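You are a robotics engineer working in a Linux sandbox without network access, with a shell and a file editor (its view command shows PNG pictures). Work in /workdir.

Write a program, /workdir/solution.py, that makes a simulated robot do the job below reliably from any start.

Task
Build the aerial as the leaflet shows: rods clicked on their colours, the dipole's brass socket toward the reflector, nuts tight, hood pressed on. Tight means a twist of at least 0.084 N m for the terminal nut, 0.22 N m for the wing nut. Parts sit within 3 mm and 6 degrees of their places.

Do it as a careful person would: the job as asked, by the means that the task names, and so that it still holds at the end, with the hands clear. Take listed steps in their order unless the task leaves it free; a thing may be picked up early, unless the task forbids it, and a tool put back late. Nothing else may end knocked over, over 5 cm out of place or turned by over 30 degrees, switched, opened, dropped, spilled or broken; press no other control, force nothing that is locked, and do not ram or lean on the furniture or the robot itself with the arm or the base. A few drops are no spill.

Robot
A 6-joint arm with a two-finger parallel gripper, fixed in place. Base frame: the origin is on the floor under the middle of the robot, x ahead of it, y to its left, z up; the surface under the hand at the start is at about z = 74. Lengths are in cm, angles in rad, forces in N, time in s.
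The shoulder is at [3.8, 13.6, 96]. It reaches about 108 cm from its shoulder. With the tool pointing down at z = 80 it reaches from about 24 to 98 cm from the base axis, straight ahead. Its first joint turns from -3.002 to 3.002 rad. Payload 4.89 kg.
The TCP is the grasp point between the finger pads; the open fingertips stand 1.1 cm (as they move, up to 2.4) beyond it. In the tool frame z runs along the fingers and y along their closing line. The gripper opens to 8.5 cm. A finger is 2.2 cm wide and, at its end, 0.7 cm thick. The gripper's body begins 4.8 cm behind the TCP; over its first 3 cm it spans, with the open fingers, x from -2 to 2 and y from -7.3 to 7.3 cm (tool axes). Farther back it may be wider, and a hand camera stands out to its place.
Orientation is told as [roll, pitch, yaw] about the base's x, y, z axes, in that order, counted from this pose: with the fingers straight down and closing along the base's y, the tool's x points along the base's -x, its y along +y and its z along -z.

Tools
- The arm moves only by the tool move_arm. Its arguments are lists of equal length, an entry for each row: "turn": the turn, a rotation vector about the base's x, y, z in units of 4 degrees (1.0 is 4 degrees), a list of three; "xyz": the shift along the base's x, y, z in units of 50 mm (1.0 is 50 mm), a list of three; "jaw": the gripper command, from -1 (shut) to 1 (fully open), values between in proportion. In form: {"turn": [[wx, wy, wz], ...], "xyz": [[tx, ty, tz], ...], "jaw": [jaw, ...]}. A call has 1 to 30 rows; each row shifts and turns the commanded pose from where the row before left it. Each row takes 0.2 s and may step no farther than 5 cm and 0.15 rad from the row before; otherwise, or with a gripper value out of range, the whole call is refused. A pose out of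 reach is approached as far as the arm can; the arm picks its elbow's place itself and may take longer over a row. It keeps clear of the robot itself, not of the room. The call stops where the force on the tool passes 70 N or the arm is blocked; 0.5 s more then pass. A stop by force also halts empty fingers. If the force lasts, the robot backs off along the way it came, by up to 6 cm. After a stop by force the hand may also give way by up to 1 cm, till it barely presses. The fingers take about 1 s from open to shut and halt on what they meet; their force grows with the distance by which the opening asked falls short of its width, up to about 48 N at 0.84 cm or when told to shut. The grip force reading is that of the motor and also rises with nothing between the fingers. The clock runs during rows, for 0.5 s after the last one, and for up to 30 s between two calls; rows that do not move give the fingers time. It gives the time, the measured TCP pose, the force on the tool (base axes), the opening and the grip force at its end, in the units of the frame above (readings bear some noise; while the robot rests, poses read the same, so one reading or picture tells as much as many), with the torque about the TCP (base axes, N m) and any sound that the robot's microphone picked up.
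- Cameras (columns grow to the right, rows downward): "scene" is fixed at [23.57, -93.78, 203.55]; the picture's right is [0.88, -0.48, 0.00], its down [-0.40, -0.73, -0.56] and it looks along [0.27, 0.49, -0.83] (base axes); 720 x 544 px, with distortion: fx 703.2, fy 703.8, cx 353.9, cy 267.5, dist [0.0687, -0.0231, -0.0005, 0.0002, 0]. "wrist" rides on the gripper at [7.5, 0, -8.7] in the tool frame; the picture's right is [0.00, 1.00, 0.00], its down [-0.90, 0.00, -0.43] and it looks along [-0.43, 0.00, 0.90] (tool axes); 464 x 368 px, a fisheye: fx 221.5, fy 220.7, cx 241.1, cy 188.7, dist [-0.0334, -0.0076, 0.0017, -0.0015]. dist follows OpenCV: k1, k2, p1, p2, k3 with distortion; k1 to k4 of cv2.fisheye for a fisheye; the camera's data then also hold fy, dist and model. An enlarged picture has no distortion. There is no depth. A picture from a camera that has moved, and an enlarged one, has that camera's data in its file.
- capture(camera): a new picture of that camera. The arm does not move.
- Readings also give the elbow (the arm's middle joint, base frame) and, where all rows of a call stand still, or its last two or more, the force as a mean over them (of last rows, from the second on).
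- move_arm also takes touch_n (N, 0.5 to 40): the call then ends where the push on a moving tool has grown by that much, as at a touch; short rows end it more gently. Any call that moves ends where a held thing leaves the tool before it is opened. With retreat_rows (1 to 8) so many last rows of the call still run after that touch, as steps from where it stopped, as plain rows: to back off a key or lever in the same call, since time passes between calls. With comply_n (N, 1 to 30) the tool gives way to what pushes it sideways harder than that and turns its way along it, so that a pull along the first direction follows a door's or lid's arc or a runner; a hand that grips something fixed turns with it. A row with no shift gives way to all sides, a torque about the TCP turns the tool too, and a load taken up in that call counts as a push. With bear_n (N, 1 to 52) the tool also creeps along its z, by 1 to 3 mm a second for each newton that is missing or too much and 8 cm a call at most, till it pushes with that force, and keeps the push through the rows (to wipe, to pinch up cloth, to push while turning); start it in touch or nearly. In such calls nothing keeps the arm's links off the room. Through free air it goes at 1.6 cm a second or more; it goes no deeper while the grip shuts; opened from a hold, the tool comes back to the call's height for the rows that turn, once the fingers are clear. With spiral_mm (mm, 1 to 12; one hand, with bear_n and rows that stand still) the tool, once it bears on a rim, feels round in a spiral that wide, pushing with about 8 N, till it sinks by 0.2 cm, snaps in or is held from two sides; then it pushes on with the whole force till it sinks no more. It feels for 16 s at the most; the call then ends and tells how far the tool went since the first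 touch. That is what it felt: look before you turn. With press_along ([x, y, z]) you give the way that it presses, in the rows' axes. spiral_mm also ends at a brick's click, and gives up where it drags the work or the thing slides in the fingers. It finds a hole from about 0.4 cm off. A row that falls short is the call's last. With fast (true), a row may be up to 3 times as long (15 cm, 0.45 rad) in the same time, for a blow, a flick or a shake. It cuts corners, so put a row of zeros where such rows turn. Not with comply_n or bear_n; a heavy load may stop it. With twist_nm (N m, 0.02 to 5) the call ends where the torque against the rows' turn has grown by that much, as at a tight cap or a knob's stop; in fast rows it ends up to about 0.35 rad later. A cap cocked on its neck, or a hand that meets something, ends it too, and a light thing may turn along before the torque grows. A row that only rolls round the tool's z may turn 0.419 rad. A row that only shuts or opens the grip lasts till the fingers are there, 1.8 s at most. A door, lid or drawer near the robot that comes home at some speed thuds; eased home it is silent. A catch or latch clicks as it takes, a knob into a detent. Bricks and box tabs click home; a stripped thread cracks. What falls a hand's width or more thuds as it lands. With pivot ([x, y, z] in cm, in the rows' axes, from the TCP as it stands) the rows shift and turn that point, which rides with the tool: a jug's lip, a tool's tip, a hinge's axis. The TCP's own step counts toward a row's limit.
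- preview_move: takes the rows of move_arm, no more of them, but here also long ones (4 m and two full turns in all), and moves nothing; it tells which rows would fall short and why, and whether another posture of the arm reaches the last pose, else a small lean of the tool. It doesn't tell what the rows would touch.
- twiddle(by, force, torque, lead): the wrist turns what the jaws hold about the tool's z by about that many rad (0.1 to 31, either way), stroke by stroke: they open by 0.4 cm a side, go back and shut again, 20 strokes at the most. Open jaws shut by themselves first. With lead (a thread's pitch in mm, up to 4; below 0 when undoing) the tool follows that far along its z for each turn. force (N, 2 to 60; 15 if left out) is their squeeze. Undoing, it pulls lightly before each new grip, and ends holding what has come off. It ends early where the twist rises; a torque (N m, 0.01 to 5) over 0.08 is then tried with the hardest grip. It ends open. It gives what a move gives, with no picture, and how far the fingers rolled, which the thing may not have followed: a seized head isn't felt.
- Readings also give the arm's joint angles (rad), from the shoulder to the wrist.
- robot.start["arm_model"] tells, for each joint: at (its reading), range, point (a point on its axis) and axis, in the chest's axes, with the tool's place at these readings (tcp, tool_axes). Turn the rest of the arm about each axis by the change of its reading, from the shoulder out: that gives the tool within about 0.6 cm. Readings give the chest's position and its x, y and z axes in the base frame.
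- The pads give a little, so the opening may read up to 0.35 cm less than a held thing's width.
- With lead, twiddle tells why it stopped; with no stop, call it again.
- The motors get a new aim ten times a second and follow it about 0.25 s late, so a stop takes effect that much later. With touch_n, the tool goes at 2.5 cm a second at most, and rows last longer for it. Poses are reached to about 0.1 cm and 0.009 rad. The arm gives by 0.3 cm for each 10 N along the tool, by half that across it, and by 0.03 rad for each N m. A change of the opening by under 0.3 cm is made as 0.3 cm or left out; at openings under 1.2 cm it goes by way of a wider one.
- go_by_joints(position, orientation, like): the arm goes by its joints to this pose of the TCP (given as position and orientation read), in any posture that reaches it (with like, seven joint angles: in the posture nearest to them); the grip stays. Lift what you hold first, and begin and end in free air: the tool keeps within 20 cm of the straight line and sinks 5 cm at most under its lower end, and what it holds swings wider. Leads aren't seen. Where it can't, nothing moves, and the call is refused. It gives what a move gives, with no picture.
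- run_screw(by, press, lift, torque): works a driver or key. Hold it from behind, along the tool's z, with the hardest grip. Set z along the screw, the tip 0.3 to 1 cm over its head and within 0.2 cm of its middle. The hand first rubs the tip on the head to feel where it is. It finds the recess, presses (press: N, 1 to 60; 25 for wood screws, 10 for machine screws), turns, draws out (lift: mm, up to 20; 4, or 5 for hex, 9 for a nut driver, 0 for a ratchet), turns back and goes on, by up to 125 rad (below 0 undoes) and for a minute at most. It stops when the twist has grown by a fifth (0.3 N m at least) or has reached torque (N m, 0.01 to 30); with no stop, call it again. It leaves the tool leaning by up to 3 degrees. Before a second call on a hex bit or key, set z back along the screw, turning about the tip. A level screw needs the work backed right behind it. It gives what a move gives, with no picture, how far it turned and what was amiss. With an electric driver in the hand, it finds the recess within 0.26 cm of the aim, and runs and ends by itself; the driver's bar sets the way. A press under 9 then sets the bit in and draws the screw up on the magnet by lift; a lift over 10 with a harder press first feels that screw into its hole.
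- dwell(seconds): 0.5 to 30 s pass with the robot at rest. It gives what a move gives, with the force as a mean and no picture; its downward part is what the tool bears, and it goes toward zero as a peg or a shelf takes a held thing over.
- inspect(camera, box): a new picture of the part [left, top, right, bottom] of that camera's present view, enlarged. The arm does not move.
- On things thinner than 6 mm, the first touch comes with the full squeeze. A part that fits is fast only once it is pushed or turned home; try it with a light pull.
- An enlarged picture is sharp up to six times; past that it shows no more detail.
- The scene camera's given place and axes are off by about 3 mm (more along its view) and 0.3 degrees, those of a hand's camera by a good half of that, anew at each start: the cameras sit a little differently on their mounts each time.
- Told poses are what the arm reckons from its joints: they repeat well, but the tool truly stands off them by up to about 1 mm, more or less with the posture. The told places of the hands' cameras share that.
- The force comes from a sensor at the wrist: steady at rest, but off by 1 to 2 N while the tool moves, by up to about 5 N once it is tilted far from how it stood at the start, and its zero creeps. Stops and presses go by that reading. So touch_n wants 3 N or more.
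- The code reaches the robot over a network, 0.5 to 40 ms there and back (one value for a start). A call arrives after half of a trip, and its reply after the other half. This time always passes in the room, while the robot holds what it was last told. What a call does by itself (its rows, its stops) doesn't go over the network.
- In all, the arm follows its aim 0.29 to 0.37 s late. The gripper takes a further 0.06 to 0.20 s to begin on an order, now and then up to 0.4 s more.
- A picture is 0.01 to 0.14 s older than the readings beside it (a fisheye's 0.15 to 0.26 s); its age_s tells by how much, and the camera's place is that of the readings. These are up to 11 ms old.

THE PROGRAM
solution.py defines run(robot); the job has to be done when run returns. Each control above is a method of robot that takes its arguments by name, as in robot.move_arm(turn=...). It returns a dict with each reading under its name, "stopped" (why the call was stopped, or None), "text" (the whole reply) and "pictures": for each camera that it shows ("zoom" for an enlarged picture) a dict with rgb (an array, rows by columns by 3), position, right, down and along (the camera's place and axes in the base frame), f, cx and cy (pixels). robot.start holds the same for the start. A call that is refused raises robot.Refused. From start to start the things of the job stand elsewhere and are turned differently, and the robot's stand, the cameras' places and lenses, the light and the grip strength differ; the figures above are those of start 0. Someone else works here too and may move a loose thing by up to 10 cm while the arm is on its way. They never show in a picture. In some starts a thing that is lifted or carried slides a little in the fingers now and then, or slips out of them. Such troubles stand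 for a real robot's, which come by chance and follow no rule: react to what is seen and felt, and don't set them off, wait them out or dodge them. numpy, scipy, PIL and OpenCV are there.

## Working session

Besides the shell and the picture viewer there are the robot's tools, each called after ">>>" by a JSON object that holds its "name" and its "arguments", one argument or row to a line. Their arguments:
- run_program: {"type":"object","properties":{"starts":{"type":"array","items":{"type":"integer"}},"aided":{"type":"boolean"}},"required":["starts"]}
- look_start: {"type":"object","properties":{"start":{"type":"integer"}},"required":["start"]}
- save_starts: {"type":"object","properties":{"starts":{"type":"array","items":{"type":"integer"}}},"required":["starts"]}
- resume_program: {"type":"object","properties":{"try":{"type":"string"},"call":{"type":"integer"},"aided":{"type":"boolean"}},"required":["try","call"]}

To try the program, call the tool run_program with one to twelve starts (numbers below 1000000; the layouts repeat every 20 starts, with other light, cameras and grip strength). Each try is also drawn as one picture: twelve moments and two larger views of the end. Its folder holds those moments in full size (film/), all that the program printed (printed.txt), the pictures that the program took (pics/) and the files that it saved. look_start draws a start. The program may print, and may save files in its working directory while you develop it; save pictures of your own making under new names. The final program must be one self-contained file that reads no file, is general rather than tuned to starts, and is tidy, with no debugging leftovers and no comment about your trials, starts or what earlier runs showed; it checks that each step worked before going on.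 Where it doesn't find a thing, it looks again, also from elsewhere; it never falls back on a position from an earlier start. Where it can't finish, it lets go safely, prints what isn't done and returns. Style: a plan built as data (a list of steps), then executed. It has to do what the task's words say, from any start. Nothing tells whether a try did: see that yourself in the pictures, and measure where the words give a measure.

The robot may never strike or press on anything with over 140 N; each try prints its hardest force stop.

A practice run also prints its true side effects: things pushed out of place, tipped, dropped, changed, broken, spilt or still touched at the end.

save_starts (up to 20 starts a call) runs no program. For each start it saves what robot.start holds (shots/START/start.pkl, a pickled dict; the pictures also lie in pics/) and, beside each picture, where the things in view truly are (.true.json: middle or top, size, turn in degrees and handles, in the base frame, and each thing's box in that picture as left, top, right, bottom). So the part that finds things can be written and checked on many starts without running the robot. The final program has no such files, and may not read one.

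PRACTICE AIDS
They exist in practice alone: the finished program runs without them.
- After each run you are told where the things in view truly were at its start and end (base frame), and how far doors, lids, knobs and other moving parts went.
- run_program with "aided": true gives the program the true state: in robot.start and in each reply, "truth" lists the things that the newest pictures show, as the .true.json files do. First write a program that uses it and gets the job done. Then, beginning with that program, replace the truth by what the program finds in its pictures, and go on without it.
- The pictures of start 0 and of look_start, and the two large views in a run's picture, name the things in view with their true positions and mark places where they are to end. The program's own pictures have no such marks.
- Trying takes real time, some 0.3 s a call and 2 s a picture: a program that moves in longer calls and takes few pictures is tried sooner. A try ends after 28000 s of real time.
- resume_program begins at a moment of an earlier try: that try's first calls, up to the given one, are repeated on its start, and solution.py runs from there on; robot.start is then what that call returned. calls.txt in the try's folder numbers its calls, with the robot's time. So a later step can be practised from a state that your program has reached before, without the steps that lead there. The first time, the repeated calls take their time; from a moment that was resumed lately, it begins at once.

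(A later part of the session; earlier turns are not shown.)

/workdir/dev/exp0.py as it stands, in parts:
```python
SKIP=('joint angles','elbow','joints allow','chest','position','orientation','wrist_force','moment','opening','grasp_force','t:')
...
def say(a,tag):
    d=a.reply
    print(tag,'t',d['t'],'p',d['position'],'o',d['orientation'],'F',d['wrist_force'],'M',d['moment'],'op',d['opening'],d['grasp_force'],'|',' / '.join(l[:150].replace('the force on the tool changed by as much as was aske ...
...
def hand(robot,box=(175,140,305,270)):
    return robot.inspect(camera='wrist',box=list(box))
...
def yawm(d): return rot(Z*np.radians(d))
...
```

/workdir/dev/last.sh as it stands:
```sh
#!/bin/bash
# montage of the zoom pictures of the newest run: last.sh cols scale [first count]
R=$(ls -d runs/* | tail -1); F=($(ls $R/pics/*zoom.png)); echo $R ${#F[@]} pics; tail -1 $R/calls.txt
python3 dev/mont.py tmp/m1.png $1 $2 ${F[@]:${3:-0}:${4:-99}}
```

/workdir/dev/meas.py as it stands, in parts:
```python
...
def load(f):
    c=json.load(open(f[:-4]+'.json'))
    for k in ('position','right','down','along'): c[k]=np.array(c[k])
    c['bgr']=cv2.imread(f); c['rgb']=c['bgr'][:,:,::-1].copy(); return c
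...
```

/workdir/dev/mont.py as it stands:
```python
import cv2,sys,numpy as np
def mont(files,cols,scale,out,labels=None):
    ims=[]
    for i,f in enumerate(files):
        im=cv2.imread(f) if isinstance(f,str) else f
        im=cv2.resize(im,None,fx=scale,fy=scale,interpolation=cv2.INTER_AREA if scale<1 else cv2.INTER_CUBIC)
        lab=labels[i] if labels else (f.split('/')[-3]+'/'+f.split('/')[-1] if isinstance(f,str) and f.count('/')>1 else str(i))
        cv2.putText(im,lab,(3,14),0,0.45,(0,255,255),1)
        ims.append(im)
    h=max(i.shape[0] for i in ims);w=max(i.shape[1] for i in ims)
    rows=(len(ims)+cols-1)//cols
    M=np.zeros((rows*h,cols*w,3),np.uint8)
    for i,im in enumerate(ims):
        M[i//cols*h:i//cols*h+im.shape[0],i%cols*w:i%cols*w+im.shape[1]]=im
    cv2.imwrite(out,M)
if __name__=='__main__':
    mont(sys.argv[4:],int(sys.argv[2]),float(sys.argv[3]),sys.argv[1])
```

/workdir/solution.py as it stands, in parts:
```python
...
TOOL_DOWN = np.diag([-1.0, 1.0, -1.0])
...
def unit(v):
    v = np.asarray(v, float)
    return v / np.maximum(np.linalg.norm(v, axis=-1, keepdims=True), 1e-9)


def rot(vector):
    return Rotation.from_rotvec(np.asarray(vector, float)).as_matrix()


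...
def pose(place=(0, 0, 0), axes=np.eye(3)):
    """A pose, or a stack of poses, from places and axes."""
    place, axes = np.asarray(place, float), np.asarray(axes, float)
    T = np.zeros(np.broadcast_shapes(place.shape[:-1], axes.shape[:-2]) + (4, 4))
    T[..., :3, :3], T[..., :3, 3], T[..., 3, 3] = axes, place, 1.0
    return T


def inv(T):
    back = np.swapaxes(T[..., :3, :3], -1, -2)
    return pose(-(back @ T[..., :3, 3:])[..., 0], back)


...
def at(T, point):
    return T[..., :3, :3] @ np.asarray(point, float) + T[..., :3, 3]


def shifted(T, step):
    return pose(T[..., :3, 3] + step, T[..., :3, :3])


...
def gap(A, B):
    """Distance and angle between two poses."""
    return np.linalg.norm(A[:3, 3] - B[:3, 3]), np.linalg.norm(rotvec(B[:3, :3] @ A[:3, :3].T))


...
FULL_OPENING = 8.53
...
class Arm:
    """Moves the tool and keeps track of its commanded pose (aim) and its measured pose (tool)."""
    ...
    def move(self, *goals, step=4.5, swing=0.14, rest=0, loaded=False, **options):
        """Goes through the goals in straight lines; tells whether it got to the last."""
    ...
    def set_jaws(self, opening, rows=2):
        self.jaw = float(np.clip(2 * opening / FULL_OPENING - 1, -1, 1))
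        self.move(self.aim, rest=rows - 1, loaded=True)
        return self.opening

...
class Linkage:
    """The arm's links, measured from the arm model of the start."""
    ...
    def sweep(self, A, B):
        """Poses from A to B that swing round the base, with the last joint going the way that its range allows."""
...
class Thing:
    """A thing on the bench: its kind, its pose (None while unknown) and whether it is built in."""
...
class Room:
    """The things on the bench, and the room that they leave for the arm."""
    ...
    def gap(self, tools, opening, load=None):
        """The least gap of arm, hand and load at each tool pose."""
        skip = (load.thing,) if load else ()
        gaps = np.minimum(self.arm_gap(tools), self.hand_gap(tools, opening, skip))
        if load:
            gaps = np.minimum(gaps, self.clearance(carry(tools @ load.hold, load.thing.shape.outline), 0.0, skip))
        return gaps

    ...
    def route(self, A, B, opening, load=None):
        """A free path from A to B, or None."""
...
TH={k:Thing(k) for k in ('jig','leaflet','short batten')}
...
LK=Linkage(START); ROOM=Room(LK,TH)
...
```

```bash
cd /workdir; cat runs/016_start0/printed.txt | cut -c1-260; dev/last.sh 2 1
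```

```text
regrip t 274.1 p [66.27, 12.78, 83.56] o [0.005, 0.004, 1.743] F [0.1, -0.8, 1.2] M [0.03, 0.47, 0.01] op 3.67 48.0 | mean force: [-0.88, -0.95, 1.89]
1.679 [ 0.13 -0.09  0.31] [-3.9  0.4  1.8] 3.67 []
1.595 [0.02 0.1  0.31] [-1.8 -2.1  0.7] 3.67 []
1.517 [ 0.14 -0.02  0.19] [-3.4  0.   0.9] 3.67 []
1.428 [0.09 0.03 0.04] [-3.3  0.   0.5] 3.6 []
1.345 [ 0.09 -0.02 -0.12] [-3.2  0.7  0.6] 3.53 []
1.262 [ 0.11  0.17 -0.28] [-3.4  0.3  1. ] 3.46 []
1.189 [-0.03 -0.02  0.02] [-4.1  1.2  1.2] 1.3 []
1.108 [0.26 0.22 0.04] [-3.  -0.5  1. ] 1.3 []
1.027 [0.06 0.11 0.05] [-3.1  0.2  0.9] 1.3 []
0.948 [0.17 0.08 0.06] [-3.3 -0.1  0.6] 1.3 []
0.871 [0.1 0.  0.1] [-3.4 -0.3  0.3] 1.3 []
0.792 [0.09 0.   0.19] [-3.8  0.2  0.4] 1.3 []
0.716 [0.14 0.15 0.21] [-2.9  0.4  0.3] 1.3 []
0.635 [-0.03  0.12  0.24] [-2.7  0.2  0.4] 1.3 []
0.558 [-0.07  0.06  0.26] [-3.   0.8  0.4] 1.3 []
0.476 [0.05 0.06 0.24] [-2.4  0.7  0.2] 1.33 []
0.394 [ 0.09 -0.02  0.19] [ 0.2 -0.5  0.3] 1.37 []
0.318 [ 0.11 -0.05  0.2 ] [-0.3 -0.8  0.6] 1.37 []
0.23 [0.05 0.   0.15] [ 0.2 -0.7 -0.1] 1.37 []
0.15 [0.08 0.06 0.1 ] [ 0.6 -0.9  0.5] 1.37 []
0.069 [0.03 0.06 0.01] [ 0.5 -1.   0.3] 1.33 []
-0.016 [ 0.05 -0.02 -0.04] [ 0.2 -0.8 -0.1] 1.33 []
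-0.091 [-0.03  0.01  0.04] [-0.1 -0.2  0.6] 1.3 []
-0.158 [ 0.13 -0.14  0.31] [-0.6 -0.5  0.4] 1.3 []
-0.239 [0.14 0.05 0.31] [-1.2 -1.4  1.8] 1.3 []
-0.318 [0.05 0.08 0.41] [-1.4 -0.8  2. ] 1.3 []
open t 304.2 p [66.33, 12.81, 83.53] o [-0.002, 0.003, -0.332] F [0.1, -0.2, 0.2] M [0.02, 0.03, 0.0] op 4.57 0.1 | mean force: [0.19, -0.33, 0.2]
runs/016_start0 4 pics
200 305.3 s move_arm
```

```bash
cd /workdir; cat > dev/e1.py <<'EOF'
def run(robot):
    a=Arm(robot)
    z=83.6
    def G(yaw,z): return pose([66.28,12.76,z],yawm(yaw)@TOOL_DOWN)
    a.jaw=2*1.7/FULL_OPENING-1
    a.move(G(5,z+5))
    a.move(G(5,z),touch_n=5); say(a,'in')
    out=[]
    for i in range(30):
        a.move(a.aim@pose(axes=rot(Z*.08)),loaded=True,rest=1); d=a.reply
        print((round(d['orientation'][2],2),a.torque[2].item(),d['opening'],*[l for l in a.reply['text'].split('\n') if not l.startswith(SKIP+('mean force',))]),end=' ')
    hand(robot)
    a.set_jaws(4.6); say(a,'open'); hand(robot)
    a.move(shifted(a.aim,Z*5))
EOF
cat src/10*.py src/20*.py src/30*.py src/40*.py dev/exp0.py dev/e1.py > solution.py
```

```text
(no output)
```

>>> {"name": "resume_program", "arguments": {
  "try": "016_start0",
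  "call": 200
}}

```text
start 0: the program ran to its end; ended at 348 s after 36 calls; force stops 0; side effects: none; picture: runs/017_start0/film.png
truly, at the start (base frame, cm): reflector bar middle [51.2, -50.9, 75.0], turned -173.0 degrees; balun board middle [73.3, -10.9, 74.6], turned -63.0 degrees; wing nut middle [55.7, -36.3, 74.7], turned 161.0 degrees; folded dipole middle [53.4, -20.0, 76.1], turned -129.0 degrees; terminal nut middle [80.7, -59.1, 74.6], turned -151.0 degrees; terminal nut middle [70.7, -29.0, 74.6], turned -158.0 degrees; weather hood middle [66.8, -51.0, 76.1], turned 162.0 degrees; director rod middle [73.0, 49.0, 75.0], turned 93.0 degrees; director rod middle [77.2, 43.6, 75.0], turned 49.0 degrees; director rod middle [73.6, 6.1, 75.0], turned 92.0 degrees; director rod middle [62.3, 30.6, 75.0], turned 163.0 degrees; director rod middle [53.7, 5.4, 75.0], turned 56.0 degrees; long batten middle [71.2, 31.7, 75.2], turned -82.0 degrees
truly, at the end (base frame, cm): reflector bar middle [66.3, 12.7, 79.8], turned -90.0 degrees; balun board middle [73.3, -10.9, 74.6], turned -63.0 degrees; wing nut middle [66.3, 12.8, 81.7], turned -85.0 degrees; folded dipole middle [53.4, -20.0, 76.1], turned -129.0 degrees; terminal nut middle [80.7, -59.1, 74.6], turned -151.0 degrees; terminal nut middle [70.7, -29.0, 74.6], turned -158.0 degrees; weather hood middle [66.8, -51.0, 76.1], turned 162.0 degrees; director rod middle [73.0, 49.0, 75.0], turned 93.0 degrees; director rod middle [77.2, 43.6, 75.0], turned 49.0 degrees; director rod middle [73.6, 6.1, 75.0], turned 92.0 degrees; director rod middle [62.3, 30.6, 75.0], turned 163.0 degrees; director rod middle [53.7, 5.4, 75.0], turned 56.0 degrees; long batten middle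 [71.2, 31.7, 75.2], turned -82.0 degrees; leaflet middle [96.2, -9.2, 87.3], turned -80.0 degrees
in t 309.2 p [66.3, 12.77, 83.6] o [0.0, 0.004, 0.084] F [0.0, -0.8, 0.7] M [0.12, 0.01, 0.02] op 1.69 0.1 | 
(0.01, 0.01, 1.69) (-0.07, 0.02, 1.69) (-0.15, 0.02, 1.69) (-0.23, 0.02, 1.69) (-0.31, 0.01, 1.69) (-0.39, 0.01, 1.69) (-0.47, 0.05, 1.69) (-0.54, 0.44, 1.84) (-0.63, 0.02, 1.66, 'stopped in row 2: the held thing left the tool; the commanded pose is now the measured one') (-0.71, 0.13, 1.76) (-0.78, 0.52, 1.91) (-0.85, 0.67, 1.91) (-0.93, 0.72, 1.91) (-1.0, 0.75, 1.94) (-1.08, 0.82, 2.02) (-1.16, 0.88, 2.02) (-1.24, 0.95, 2.05) (-1.33, 0.71, 2.05) (-1.4, 0.99, 2.16) (-1.48, 1.06, 2.16) (-1.55, 1.08, 2.2) (-1.63, 1.15, 2.2) (-1.71, 1.16, 2.23) (-1.79, 1.28, 2.27) (-1.87, 1.31, 2.27) (-1.95, 1.36, 2.3) (-2.02, 1.38, 2.3) (-2.12, 1.1, 2.38) (-2.2, 1.06, 2.45) (-2.26, 1.52, 2.52) open t 346.8 p [66.22, 12.8, 83.53] o [0.005, -0.002, -2.307] F [0.2, -0.5, -0.1] M [0.08, 0.03, 0.01] op 4.61 0.0 | mean force: [0.23, -0.28, 0.02]
```

```bash
cd /workdir
cat dev/base0.py; cat runs/014_start0/pics/201_zoom.json; echo; python3 - <<'EOF'
import pickle
s=pickle.load(open('shots/3/start.pkl','rb'))
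print(s.keys()); 
for k,v in s['pictures'].items(): print(k,{a:b for a,b in v.items() if a!='rgb'})
EOF
python3 -c "
import json
d=json.load(open('/workdir/shots/3/pics/000_scene.true.json'))
print(d if not isinstance(d,list) else d[:2])" | cut -c1-900
python3 dev/mont.py tmp/m1.png 5 0.42 $(for i in $(seq 0 19); do echo shots/$i/pics/000_scene.png; done)
```

```text
import json, time, pickle, os
import numpy as np, cv2
from scipy.spatial.transform import Rotation as Rot
R0=np.diag([-1.,1.,-1.])
def rv(v): return Rot.from_rotvec(v).as_matrix()
def Rz(a): return rv([0,0,a])
class Arm:
    def __init__(s,robot):
        s.r=robot; s.jaw=1.0; s.take(robot.start)
    def take(s,d):
        s.d=d; s.p=np.array(d['position']); s.R=Rot.from_euler('xyz',d['orientation']).as_matrix()@R0; return d
    def move(s,p,R=None,jaw=None,step=4.5,astep=0.14,**kw):
        R=s.R if R is None else R
        if jaw is not None: s.jaw=jaw
        dp=np.array(p)-s.p; w=Rot.from_matrix(R@s.R.T).as_rotvec()
        n=int(max(1,np.ceil(np.linalg.norm(dp)/step),np.ceil(np.linalg.norm(w)/astep)))
        k=n
        while k>0:
            m=min(k,30); k-=m
            d=s.take(s.r.move_arm(turn=[list(w/n/np.radians(4))]*m,xyz=[list(dp/n/5)]*m,jaw=[s.jaw]*m,**kw))
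            if d['stopped']: print('STOP',d['text']); break
        return d
    def grip(s,jaw,rows=1):
        s.jaw=jaw
        return s.take(s.r.move_arm(turn=[[0,0,0]]*rows,xyz=[[0,0,0]]*rows,jaw=[jaw]*rows))
    def wpix(s,P):
        c=s.R.T@(np.array(P)-s.p)-np.array([7.5,0,-8.7])
        v=np.array([c[1],c@[-0.9026,0,-0.4305],c@[-0.4305,0,0.9026]])
        r=np.hypot(v[0],v[1]); th=np.arctan2(r,v[2]); td=th*(1-0.0334*th**2-0.0076*th**4)
        return 241.1+221.5*td*v[0]/r,188.7+220.7*td*v[1]/r,np.linalg.norm(v)
    def zoom(s,P,rad):
        u,v,dist=s.wpix(P); h=max(221*rad/dist,30.6); w=h*464/368
        box=[max(0,u-w),max(0,v-h),min(464,u+w),min(368,v+h)]
        return s.r.inspect(camera='wrist',box=[float(b) for b in box])['pictures']['zoom']
    def look_pose(s,P,dist,yaw,tilt=0.):
        R=Rz(yaw)@rv([0,tilt,0])@R0
        cam=np.array(P)-dist*(R@[-0.4305,0,0.9026])
        return cam-R@[7.5,0,-8.7],R
{"position": [61.12, 7.1, 93.04], "right": [-0.7306, 0.6829, 0.0034], "down": [0.6159, 0.6569, 0.4348], "along": [0.2947, 0.3197, -0.9005], "f": 724.7, "cx": 236.1, "cy": 170.4, "age_s": 0.239}
dict_keys(['stopped', 'text', 't', 'position', 'orientation', 'wrist_force', 'moment', 'opening', 'grasp_force', 'joint angles', 'elbow', 'chest position', 'chest axes', 'pictures', 'arm_model'])
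scene {'position': array([ 29.96,  92.6 , 153.5 ]), 'right': array([-0.9024, -0.431 ,  0.    ]), 'down': array([-0.2996,  0.6272, -0.7189]), 'along': array([ 0.3099, -0.6487, -0.6951]), 'f': 489.6, 'cx': 353.9, 'cy': 267.5, 'fy': 490.0, 'dist': array([ 0.0687, -0.0231, -0.0005,  0.0002,  0.    ]), 'model': 'radial', 'age_s': 0.028}
wrist {'position': array([ 47.29, -32.62, 113.86]), 'right': array([-1.e-04,  1.e+00,  3.e-04]), 'down': array([ 9.034e-01, -1.000e-04,  4.289e-01]), 'along': array([ 4.289e-01,  3.000e-04, -9.034e-01]), 'f': 221.5, 'cx': 241.1, 'cy': 188.7, 'fy': 220.7, 'dist': array([-0.0334, -0.0076,  0.0017, -0.0015]), 'model': 'fisheye', 'age_s': 0.228}
{'time_s': 0.0, 'things': [{'name': 'reflector bar', 'centre': [58.3, -15.3, 75.0], 'size': [1.8, 24.0, 2.0], 'yaw': 1.0, 'tilt': 0, 'foot_top_z': [74.0, 76.0], 'box': [414, 169, 449, 220]}, {'name': 'balun board', 'centre': [64.2, -18.2, 74.6], 'size': [2.4, 5.8, 1.3], 'yaw': 103.0, 'tilt': 0, 'foot_top_z': [74.0, 75.3], 'box': [404, 181, 426, 190]}, {'name': 'wing nut', 'centre': [96.2, -26.6, 74.7], 'size': [3.7, 1.4, 1.7], 'yaw': -54.0, 'tilt': 90, 'foot_top_z': [74.0, 75.4], 'box': [324, 142, 330, 149]}, {'name': 'folded dipole', 'centre': [89.4, 10.0, 76.1], 'size': [5.2, 21.7, 4.3], 'yaw': -4.0, 'tilt': 0, 'foot_top_z': [74.0, 78.3], 'box': [254, 191, 309, 237]}, {'name': 'terminal nut', 'centre': [95.5, 5.7, 74.6], 'size': [1.3, 1.3, 1.7], 'yaw': 45.0, 'tilt': 90, 'foot_top_z': [74.0, 75.3], 'box': [270, 200, 277, 205]}, {'name': 'terminal nut', 'centre': [89.7, -5.0, 74.6], 'siz
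```

View /workdir/tmp/m1.png

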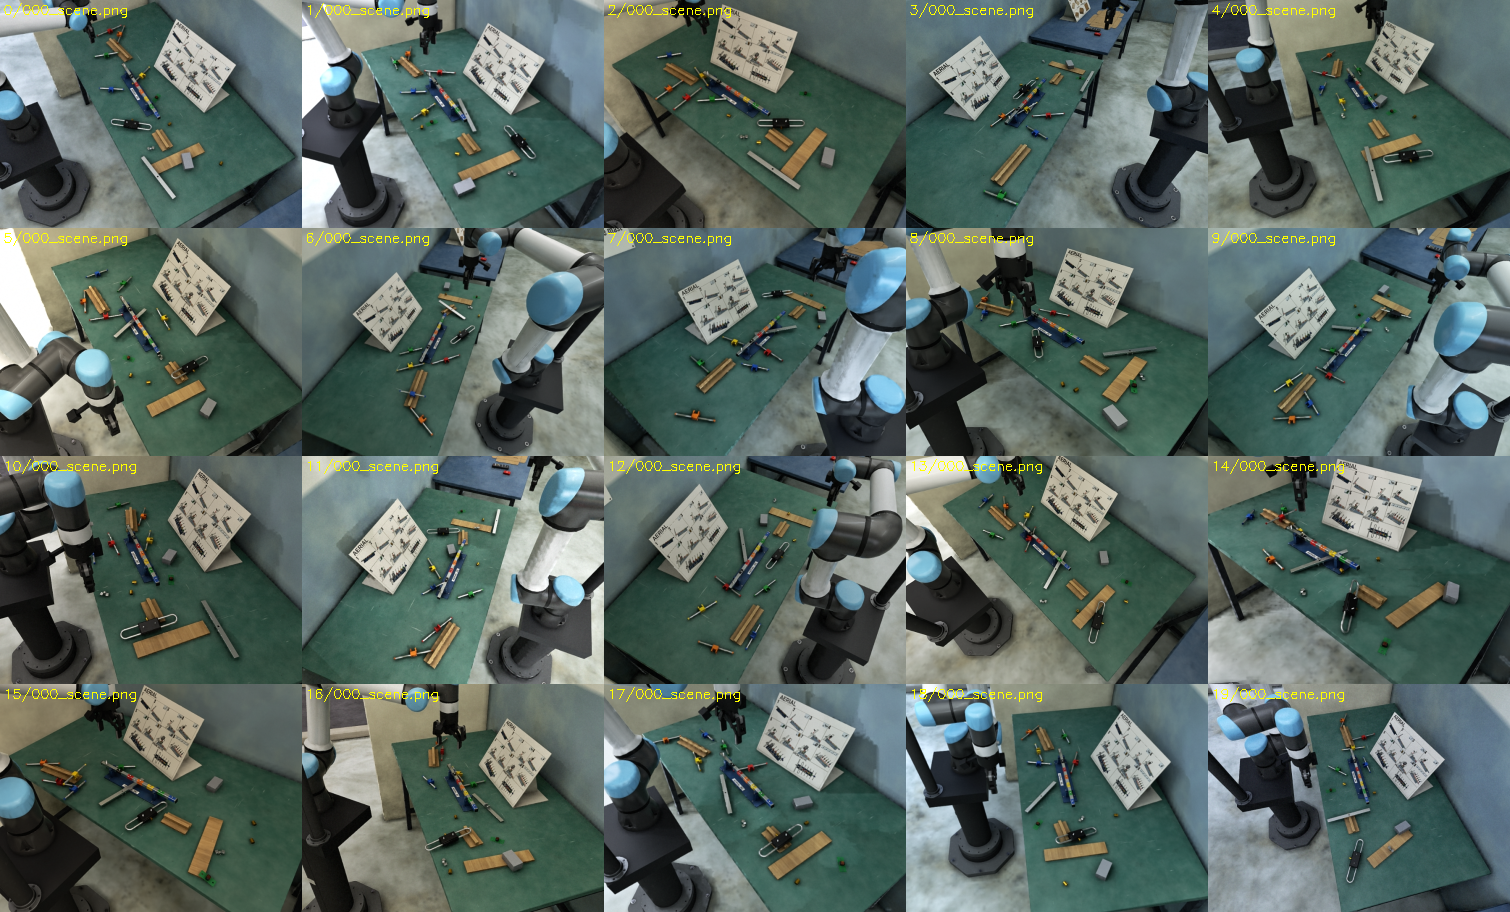

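```bash
cd /workdir; python3 - <<'EOF'
import pickle,json,os,numpy as np
for i in range(20):
    s=pickle.load(open(f'shots/{i}/start.pkl','rb')); c=s['pictures']['scene']
    f=f'shots/{i}/pics/000_scene.true.json'; ex=''
    if os.path.exists(f):
        T=json.load(open(f))['things']; P=np.array([t['centre'] for t in T if t['name']!='leaflet']); d=P[:,:2]-[6,0]
        az=np.degrees(np.arctan2(d[:,1],d[:,0])); r=np.hypot(*d.T); ex=f'az {az.min():.0f}..{az.max():.0f} r {r.min():.0f}..{r.max():.0f} n {len(T)} '+str([(t['centre'][:2],t['yaw']) for t in T if t['name']=='leaflet'])
    print(i,c['position'].round(0),s['position'],s['orientation'],s['chest position'][2],ex)
EOF
python3 dev/mont.py tmp/m1.png 2 0.8 $(for i in 12 19; do echo shots/$i/pics/000_scene.png; done)
```

```text
0 [ 24. -94. 204.] [51.95, 20.86, 102.52] [0.0, 0.0, 0.0] 96.0 az -48..36 r 48..95 n 13 []
1 [ 81. -83. 175.] [38.97, 22.72, 109.08] [0.0, -0.002, -0.001] 96.0 az -16..91 r 34..78 n 13 []
2 [  5. -63. 165.] [59.94, 12.72, 106.44] [0.0, 0.0, -0.002] 95.97 az -48..39 r 43..86 n 14 [([84.4, 4.0], -84.0)]
3 [ 30.  93. 154.] [54.75, -32.57, 105.21] [0.0, -0.001, 0.0] 96.0 az -22..50 r 54..94 n 14 []
4 [  15. -103.  146.] [63.7, -7.96, 108.92] [-0.002, -0.002, 0.0] 95.99 az -61..42 r 31..78 n 13 [([85.9, 2.2], -83.0)]
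5 [ 29. -69. 197.] [35.34, -31.65, 111.18] [0.0, 0.0, 0.0] 96.0 az -25..47 r 50..92 n 12 []
6 [ 28.  58. 169.] [45.87, -24.18, 111.43] [0.0, -0.002, 0.0] 95.99 az -56..41 r 43..93 n 13 []
7 [-25.  44. 163.] [56.84, 3.71, 109.41] [0.002, 0.002, 0.0] 96.0 az -9..80 r 48..90 n 13 []
8 [-12. -88. 146.] [23.61, -36.46, 110.35] [0.0, 0.0, 0.0] 96.0 az -65..38 r 41..83 n 12 []
9 [ 23.  41. 175.] [37.52, -40.01, 105.0] [0.0, 0.002, 0.0] 95.99 az -43..33 r 59..91 n 14 []
10 [ 30. -93. 155.] [30.42, -39.73, 101.57] [0.002, 0.004, -0.002] 95.99 az -48..36 r 31..84 n 14 []
11 [ 33.  55. 172.] [28.97, -49.33, 110.48] [0.0, 0.0, 0.0] 95.99 
12 [ 13.  67. 200.] [29.4, -39.64, 108.45] [0.0, 0.002, 0.004] 96.01 
13 [ 17. -65. 179.] [54.22, -0.32, 110.81] [0.002, 0.0, 0.0] 95.99 
14 [ 66. -59. 147.] [54.39, 26.76, 104.15] [0.0, -0.001, 0.002] 96.0 az -7..77 r 46..99 n 14 [([79.5, 57.8], -37.0)]
15 [-13. -65. 156.] [48.14, -0.27, 101.46] [0.0, 0.0, 0.0] 95.99 az -65..50 r 30..82 n 15 [([80.2, -2.3], -106.0)]
16 [ -63. -103.  164.] [42.44, -48.08, 104.73] [0.0, 0.0, 0.0] 96.02 
17 [  6. -75. 160.] [41.67, -12.43, 110.52] [0.0, -0.002, 0.0] 96.02 az -58..59 r 35..78 n 13 []
18 [  35. -120.  184.] [23.91, -43.24, 107.71] [0.0, 0.0, 0.0] 96.01 
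19 [ 37. -86. 174.] [29.56, -32.14, 107.01] [0.0, 0.0, -0.002] 95.99 az -60..38 r 37..83 n 13 []
```

View /workdir/tmp/m1.png

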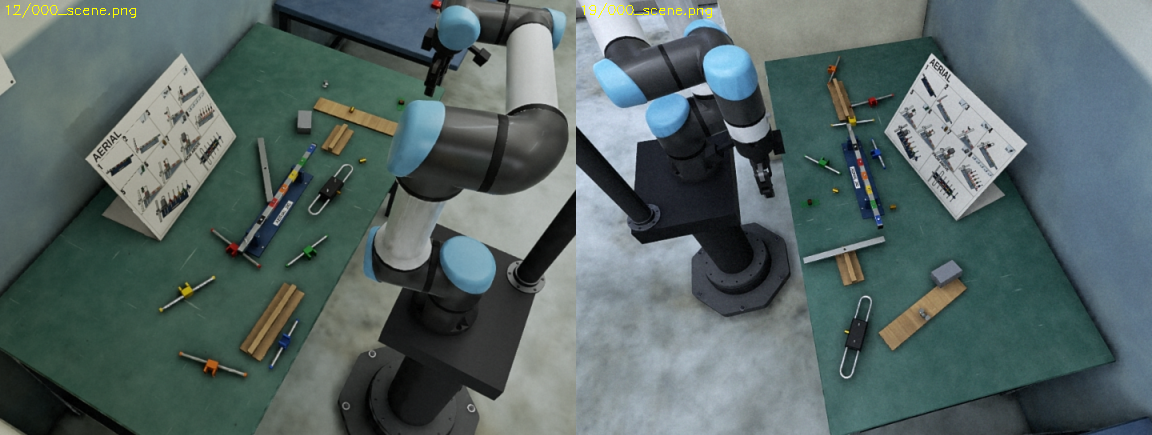

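```bash
cd /workdir; cat > dev/collect.py <<'EOF'
import pickle
def run(robot):
    a=Arm(robot); LK=Linkage(robot.start); TH={}; ROOM=Room(LK,TH)
    lens=robot.start['pictures']['wrist']
    mount=inv(a.tool)@pose(lens['position'],np.c_[lens['right'],lens['down'],lens['along']])
    meta=[]; truth={}
    def note(r):
        tr=r.get('truth',[]); tr=tr.get('things',[]) if isinstance(tr,dict) else tr
        for t in tr:
            if not any(t['name']==k[0] and np.linalg.norm(np.array(t['centre'])-k[1:])<1 for k in truth): truth[(t['name'],*t['centre'])]=t
    note(robot.start)
    def snap(box,tag):
        r=robot.inspect(camera='wrist',box=[float(b) for b in box]); note(r)
        meta.append(dict(tag=tag,tool=a.tool,opening=a.opening,box=box))
    def zoom(P,rad,tag):
        v=at(inv(a.tool@mount),P); th=np.arctan2(np.hypot(v[0],v[1]),v[2]); td=th*(1+np.polyval(np.r_[lens['dist'][::-1],0],th*th))
        c=np.array([lens['cx'],lens['cy']])+lens['f']*td*unit(v[:2]); h=np.clip(lens['f']*np.arctan(rad/np.linalg.norm(v)),39,130)
        c=np.clip(c,h,np.array([464,368])-h); snap([*(c-h),*(c+h)],tag)
    def ringpose(az,r,tilt):
        R=rot(Z*np.radians(az)); return pose(LK.base*[1,1,0]+R@[r,0,108],R@rot(-Y*np.radians(tilt))@TOOL_DOWN)
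    poses=[ringpose(az,48,0) for az in np.linspace(-66,92,6)]+[ringpose(az,78,15) for az in np.linspace(96,-72,9)]
    for P in poses:
        a.move(*LK.sweep(a.aim,P),step=4.9,swing=.149,rest=1); snap([121,0,361,240],'survey')
    for k,t in truth.items():
        if t['name']=='leaflet': TH['leaflet']=Thing('leaflet'); TH['leaflet'].pose=pose([*t['centre'][:2],74],rot(Z*np.radians(t['yaw'])))
    parts=[t for t in truth.values() if t['name'] not in ('leaflet','long batten')]
    parts.sort(key=lambda t:np.arctan2(t['centre'][1],t['centre'][0]-6))
    dirs=unit([[-.09,.45,1],[-.09,-.45,1],[-.58,0,1]])
    for i,t in enumerate(parts):
        P=np.array(t['centre']); az=np.arctan2(P[1],P[0]-6)
        for tilt,D in ((0,24),(15,24),(30,24),(30,30),(45,30)):
            R=rot(Z*az)@rot(-Y*np.radians(tilt))@TOOL_DOWN
            T=pose(P-(D*dirs+mount[:3,3])@R.T,R)
            if ROOM.gap(T,8.5).min()>2: break
        else: print('skip',t); continue
        for G in T:
            path=ROOM.route(a.aim,G,8.5)
            if path is None: print('no route',t); break
            a.move(*path,step=4.9,swing=.149,rest=1)
            zoom(P,12,('wide',i))
            zoom(P,min(max(t['size'])/2+1.5,4.5),('tight',i))
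    pickle.dump(dict(meta=meta,truth=list(truth.values()),parts=parts,mount=mount,lens={k:v for k,v in lens.items() if k!='rgb'}),open('meta.pkl','wb'))
    print(len(meta),len(parts),'leaflet' in TH)
EOF
cat src/10*.py src/20*.py src/30*.py src/40*.py dev/collect.py > solution.py
```

```text
(no output)
```

>>> {"name": "run_program", "arguments": {
  "starts": [5,14],
  "aided": true
}}

```text
start 5: the program ran to its end; ended at 124 s after 165 calls; force stops 0; side effects: none; picture: runs/018_start5/film.png
truly, at the start (base frame, cm): reflector bar middle [69.0, 24.5, 75.6], turned -67.0 degrees; balun board middle [59.0, 6.6, 74.6], turned 42.0 degrees; wing nut middle [72.7, 0.1, 74.7], turned -92.0 degrees; folded dipole middle [81.5, -12.7, 76.3], turned 96.0 degrees; terminal nut middle [61.0, -9.5, 74.6], turned 165.0 degrees; terminal nut middle [55.6, -2.6, 74.6], turned -134.0 degrees; weather hood middle [77.2, -32.5, 75.4], turned 118.0 degrees; director rod middle [59.9, 35.7, 75.0], turned -113.0 degrees; director rod middle [53.3, 51.2, 75.0], turned -21.0 degrees; director rod middle [86.4, 19.8, 75.0], turned 173.0 degrees; director rod middle [78.8, 53.9, 75.0], turned -62.0 degrees; director rod middle [68.6, 67.8, 75.0], turned 88.0 degrees
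truly, at the end (base frame, cm): reflector bar middle [69.0, 24.5, 75.6], turned -67.0 degrees; balun board middle [59.0, 6.6, 74.6], turned 42.0 degrees; wing nut middle [72.7, 0.1, 74.7], turned -92.0 degrees; folded dipole middle [81.5, -12.7, 76.3], turned 96.0 degrees; terminal nut middle [61.0, -9.5, 74.6], turned 165.0 degrees; terminal nut middle [55.6, -2.6, 74.6], turned -134.0 degrees; weather hood middle [77.2, -32.5, 75.4], turned 118.0 degrees; director rod middle [59.9, 35.7, 75.0], turned -113.0 degrees; director rod middle [53.3, 51.2, 75.0], turned -21.0 degrees; director rod middle [86.4, 19.8, 75.0], turned 173.0 degrees; director rod middle [78.8, 53.9, 75.0], turned -62.0 degrees; director rod middle [68.6, 67.8, 75.0], turned 88.0 degrees; long batten middle [60.6, 49.2, 75.2], turned -89.0 degrees
truly, parts that move: brown postal box right front ear turns from 90 (shut) to 0 (open) degrees: -0 at the start, -0 to -0 on the way, -0 at the end; brown postal box inner wall turns from 90 (shut) to 0 (open) degrees: -0 at the start, -0 to -0 on the way, -0 at the end; brown postal box wall top turns from 90 (shut) to 0 (open) degrees: -0 at the start, -0 to -0 on the way, -0 at the end
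105 15 True

start 14: the program ran to its end; ended at 119 s after 156 calls; force stops 0; side effects: none; picture: runs/018_start14/film.png
truly, at the start (base frame, cm): reflector bar middle [57.3, 30.7, 75.5], turned 109.0 degrees; balun board middle [77.9, -8.9, 74.6], turned 151.0 degrees; wing nut middle [51.7, 15.1, 74.7], turned 104.0 degrees; folded dipole middle [68.7, 5.9, 76.3], turned 175.0 degrees; terminal nut middle [81.1, 32.2, 74.6], turned 86.0 degrees; terminal nut middle [66.0, 25.2, 75.2], turned -85.0 degrees; weather hood middle [104.0, 10.3, 75.9], turned -23.0 degrees; director rod middle [38.1, 64.2, 76.7], turned -45.0 degrees; director rod middle [37.4, 34.0, 75.0], turned 34.0 degrees; director rod middle [46.9, 54.1, 75.0], turned 32.0 degrees; director rod middle [37.4, 75.3, 75.0], turned 100.0 degrees; director rod middle [21.9, 69.1, 75.0], turned 166.0 degrees; short batten middle [75.5, 11.5, 75.2], turned -44.0 degrees; leaflet middle [79.5, 57.8, 87.3], turned -37.0 degrees
truly, at the end (base frame, cm): reflector bar middle [57.3, 30.7, 75.5], turned 109.0 degrees; balun board middle [77.9, -8.9, 74.6], turned 151.0 degrees; wing nut middle [51.7, 15.1, 74.7], turned 104.0 degrees; folded dipole middle [68.7, 5.9, 76.3], turned 175.0 degrees; terminal nut middle [81.1, 32.2, 74.6], turned 86.0 degrees; terminal nut middle [66.0, 25.2, 75.2], turned -85.0 degrees; weather hood middle [104.0, 10.3, 75.9], turned -23.0 degrees; director rod middle [38.1, 64.2, 76.7], turned -45.0 degrees; director rod middle [37.4, 34.0, 75.0], turned 34.0 degrees; director rod middle [46.9, 54.1, 75.0], turned 32.0 degrees; director rod middle [37.4, 75.3, 75.0], turned 100.0 degrees; director rod middle [21.9, 69.1, 75.0], turned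 166.0 degrees; long batten middle [34.9, 67.3, 75.2], turned -45.0 degrees
99 14 True
```

```bash
cd /workdir; ls runs/018_start5; F=($(ls runs/018_start5/pics/*zoom.png)); echo ${#F[@]}; python3 dev/mont.py tmp/m1.png 5 0.62 ${F[@]:0:15}; python3 -c "
import pickle
d=pickle.load(open('runs/018_start5/meta.pkl','rb'))
for t in d['truth']: print(t['name'],t['centre'],t['size'],t['yaw'],t['tilt'])"
```

```text
calls.txt
film
film.png
meta.pkl
pics
printed.txt
solution.py
105
reflector bar [69.0, 24.5, 75.6] [1.8, 24.0, 2.0] -67.0 0
balun board [59.0, 6.6, 74.6] [2.4, 5.8, 1.3] 42.0 0
wing nut [72.7, 0.1, 74.7] [3.7, 1.4, 1.7] -92.0 90
folded dipole [81.5, -12.7, 76.3] [5.2, 21.7, 4.3] 96.0 5
terminal nut [61.0, -9.5, 74.6] [1.3, 1.3, 1.7] 165.0 90
terminal nut [55.6, -2.6, 74.6] [1.3, 1.3, 1.7] -134.0 90
weather hood [77.2, -32.5, 75.4] [4.2, 7.4, 2.9] 118.0 0
director rod [59.9, 35.7, 75.0] [2.0, 17.6, 3.0] -113.0 90
director rod [53.3, 51.2, 75.0] [2.0, 16.6, 3.0] -21.0 90
director rod [86.4, 19.8, 75.0] [2.0, 15.6, 3.0] 173.0 90
director rod [78.8, 53.9, 75.0] [2.0, 14.6, 3.0] -62.0 90
director rod [68.6, 67.8, 75.0] [2.0, 13.6, 3.0] 88.0 90
narrow board [68.3, -21.8, 74.4] [5.6, 27.0, 0.8] -90.0 0
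short batten [74.8, -11.0, 75.2] [11.0, 6.0, 2.4] -87.0 0
long batten [60.6, 49.2, 75.2] [20.5, 6.0, 2.4] -89.0 0
leaflet [103.3, 24.1, 87.3] [42.0, 19.3, 26.5] -87.0 0
battery carton [63.8, -87.0, 74.8] [3.1, 5.4, 1.6] -95.0 0
universal remote [70.8, -94.5, 74.9] [4.2, 14.0, 1.9] -86.0 0Traceback (most recent call last):
  File "<string>", line 4, in <module>
    for t in d['truth']: print(t['name'],t['centre'],t['size'],t['yaw'],t['tilt'])
                                                     ~^^^^^^^^
KeyError: 'size'
```

View /workdir/tmp/m1.png

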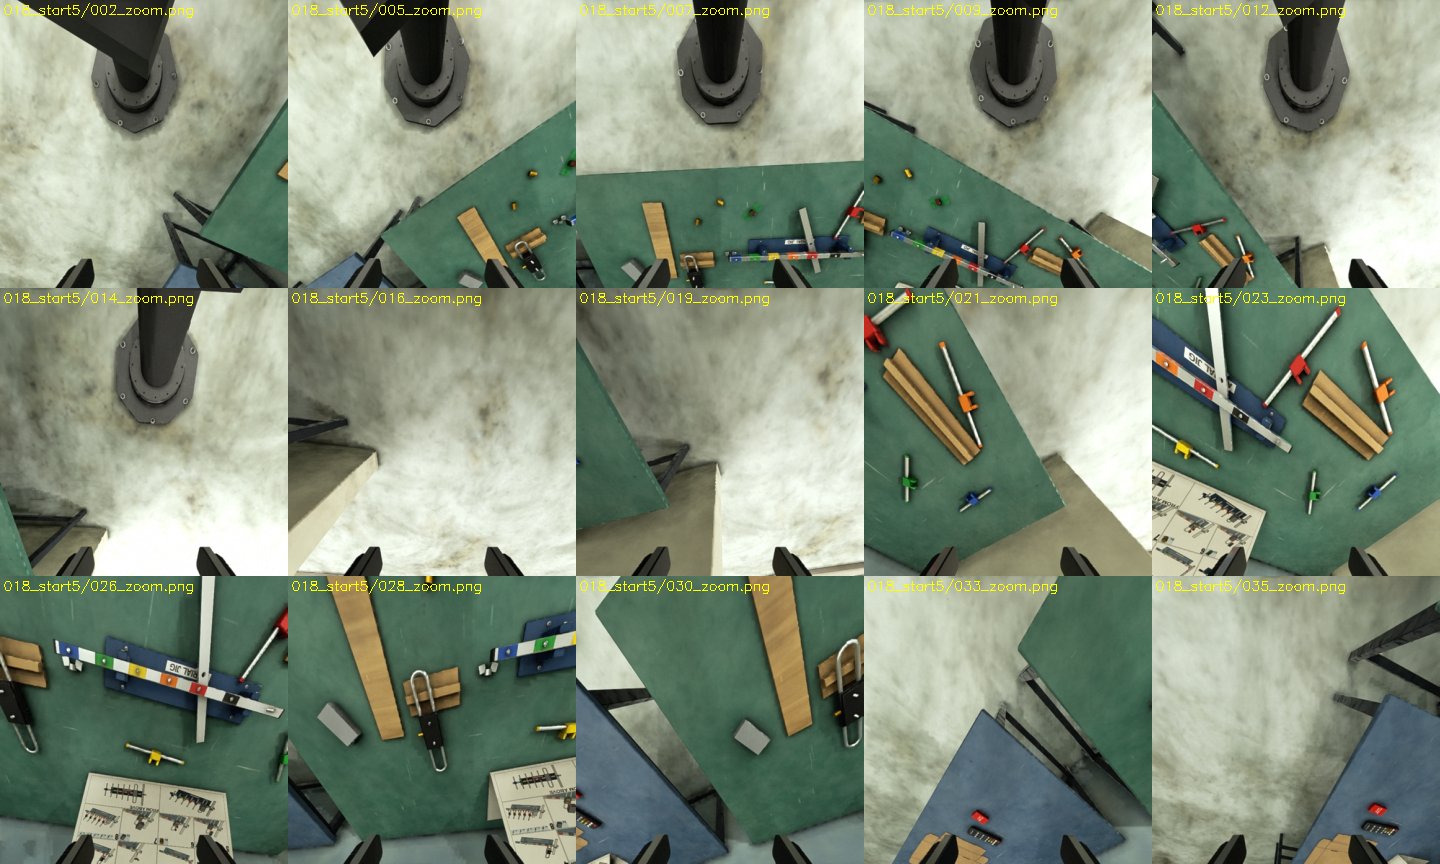

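```bash
cd /workdir; python3 - <<'EOF'
import pickle,glob,sys
sys.path.insert(0,'dev'); from mont import mont
d=pickle.load(open('runs/018_start14/meta.pkl','rb')); F=sorted(glob.glob('runs/018_start14/pics/*zoom.png'))
sel=[(f,d['parts'][m['tag'][1]]['name']) for f,m in zip(F,d['meta']) if m['tag']!='survey' and m['tag'][0]=='tight' and d['parts'][m['tag'][1]]['name'] in ('wing nut','terminal nut','balun board','weather hood','folded dipole')]
mont([s[0] for s in sel],6,0.55,'tmp/m1.png',[s[1] for s in sel])
EOF
```

```text
(no output)
```

View /workdir/tmp/m1.png

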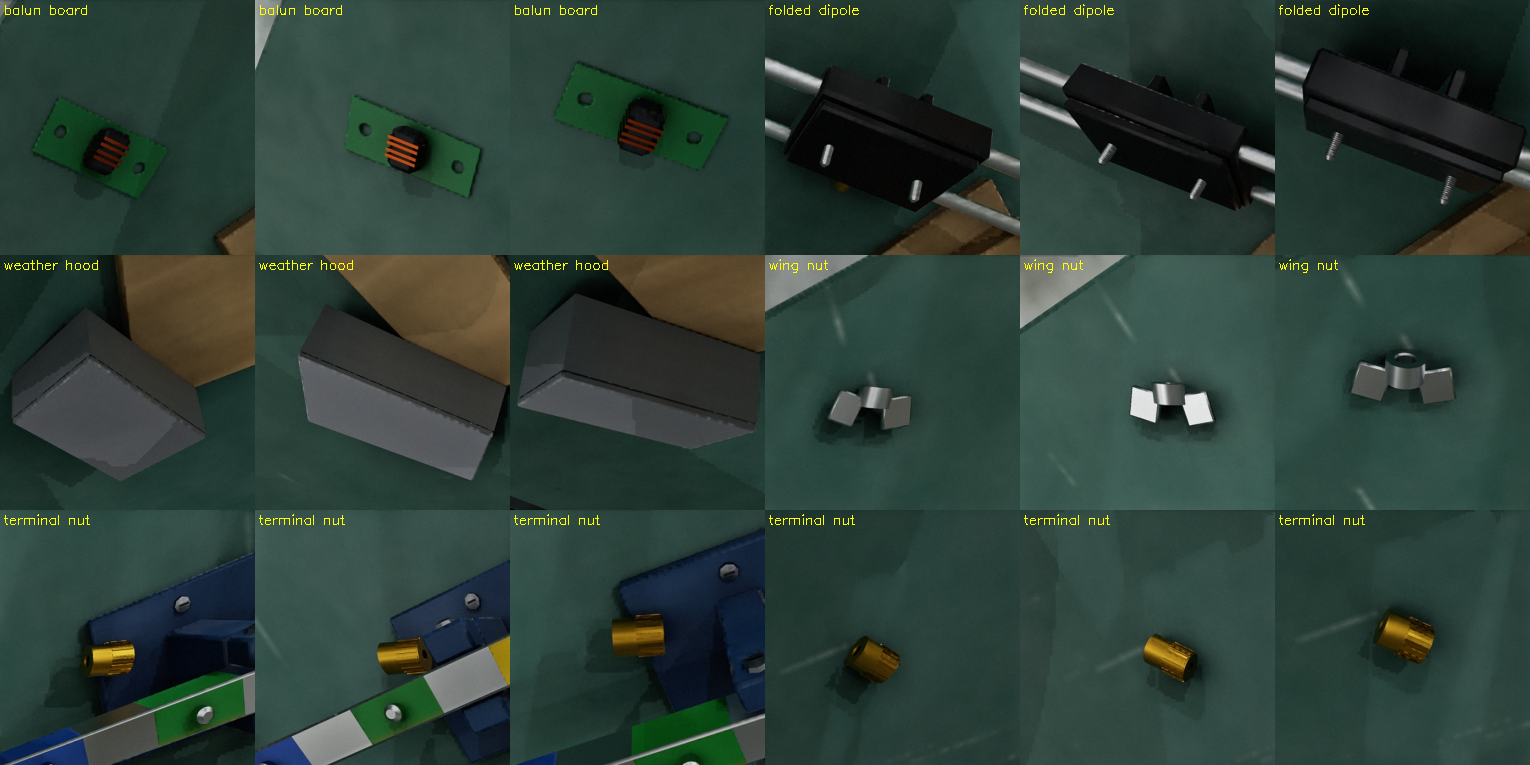

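```bash
cd /workdir; python3 - <<'EOF'
s=open('dev/collect.py').read()
s=s.replace("if t['name'] not in ('leaflet','long batten')]","if t['name'] in ('reflector bar','balun board','wing nut','folded dipole','terminal nut','weather hood','director rod')]")
s=s.replace("if not any(t['name']==k[0]","if 'size' in t and not any(t['name']==k[0]")
open('dev/collect.py','w').write(s)
EOF
cat src/10*.py src/20*.py src/30*.py src/40*.py dev/collect.py > solution.py
```

```text
(no output)
```

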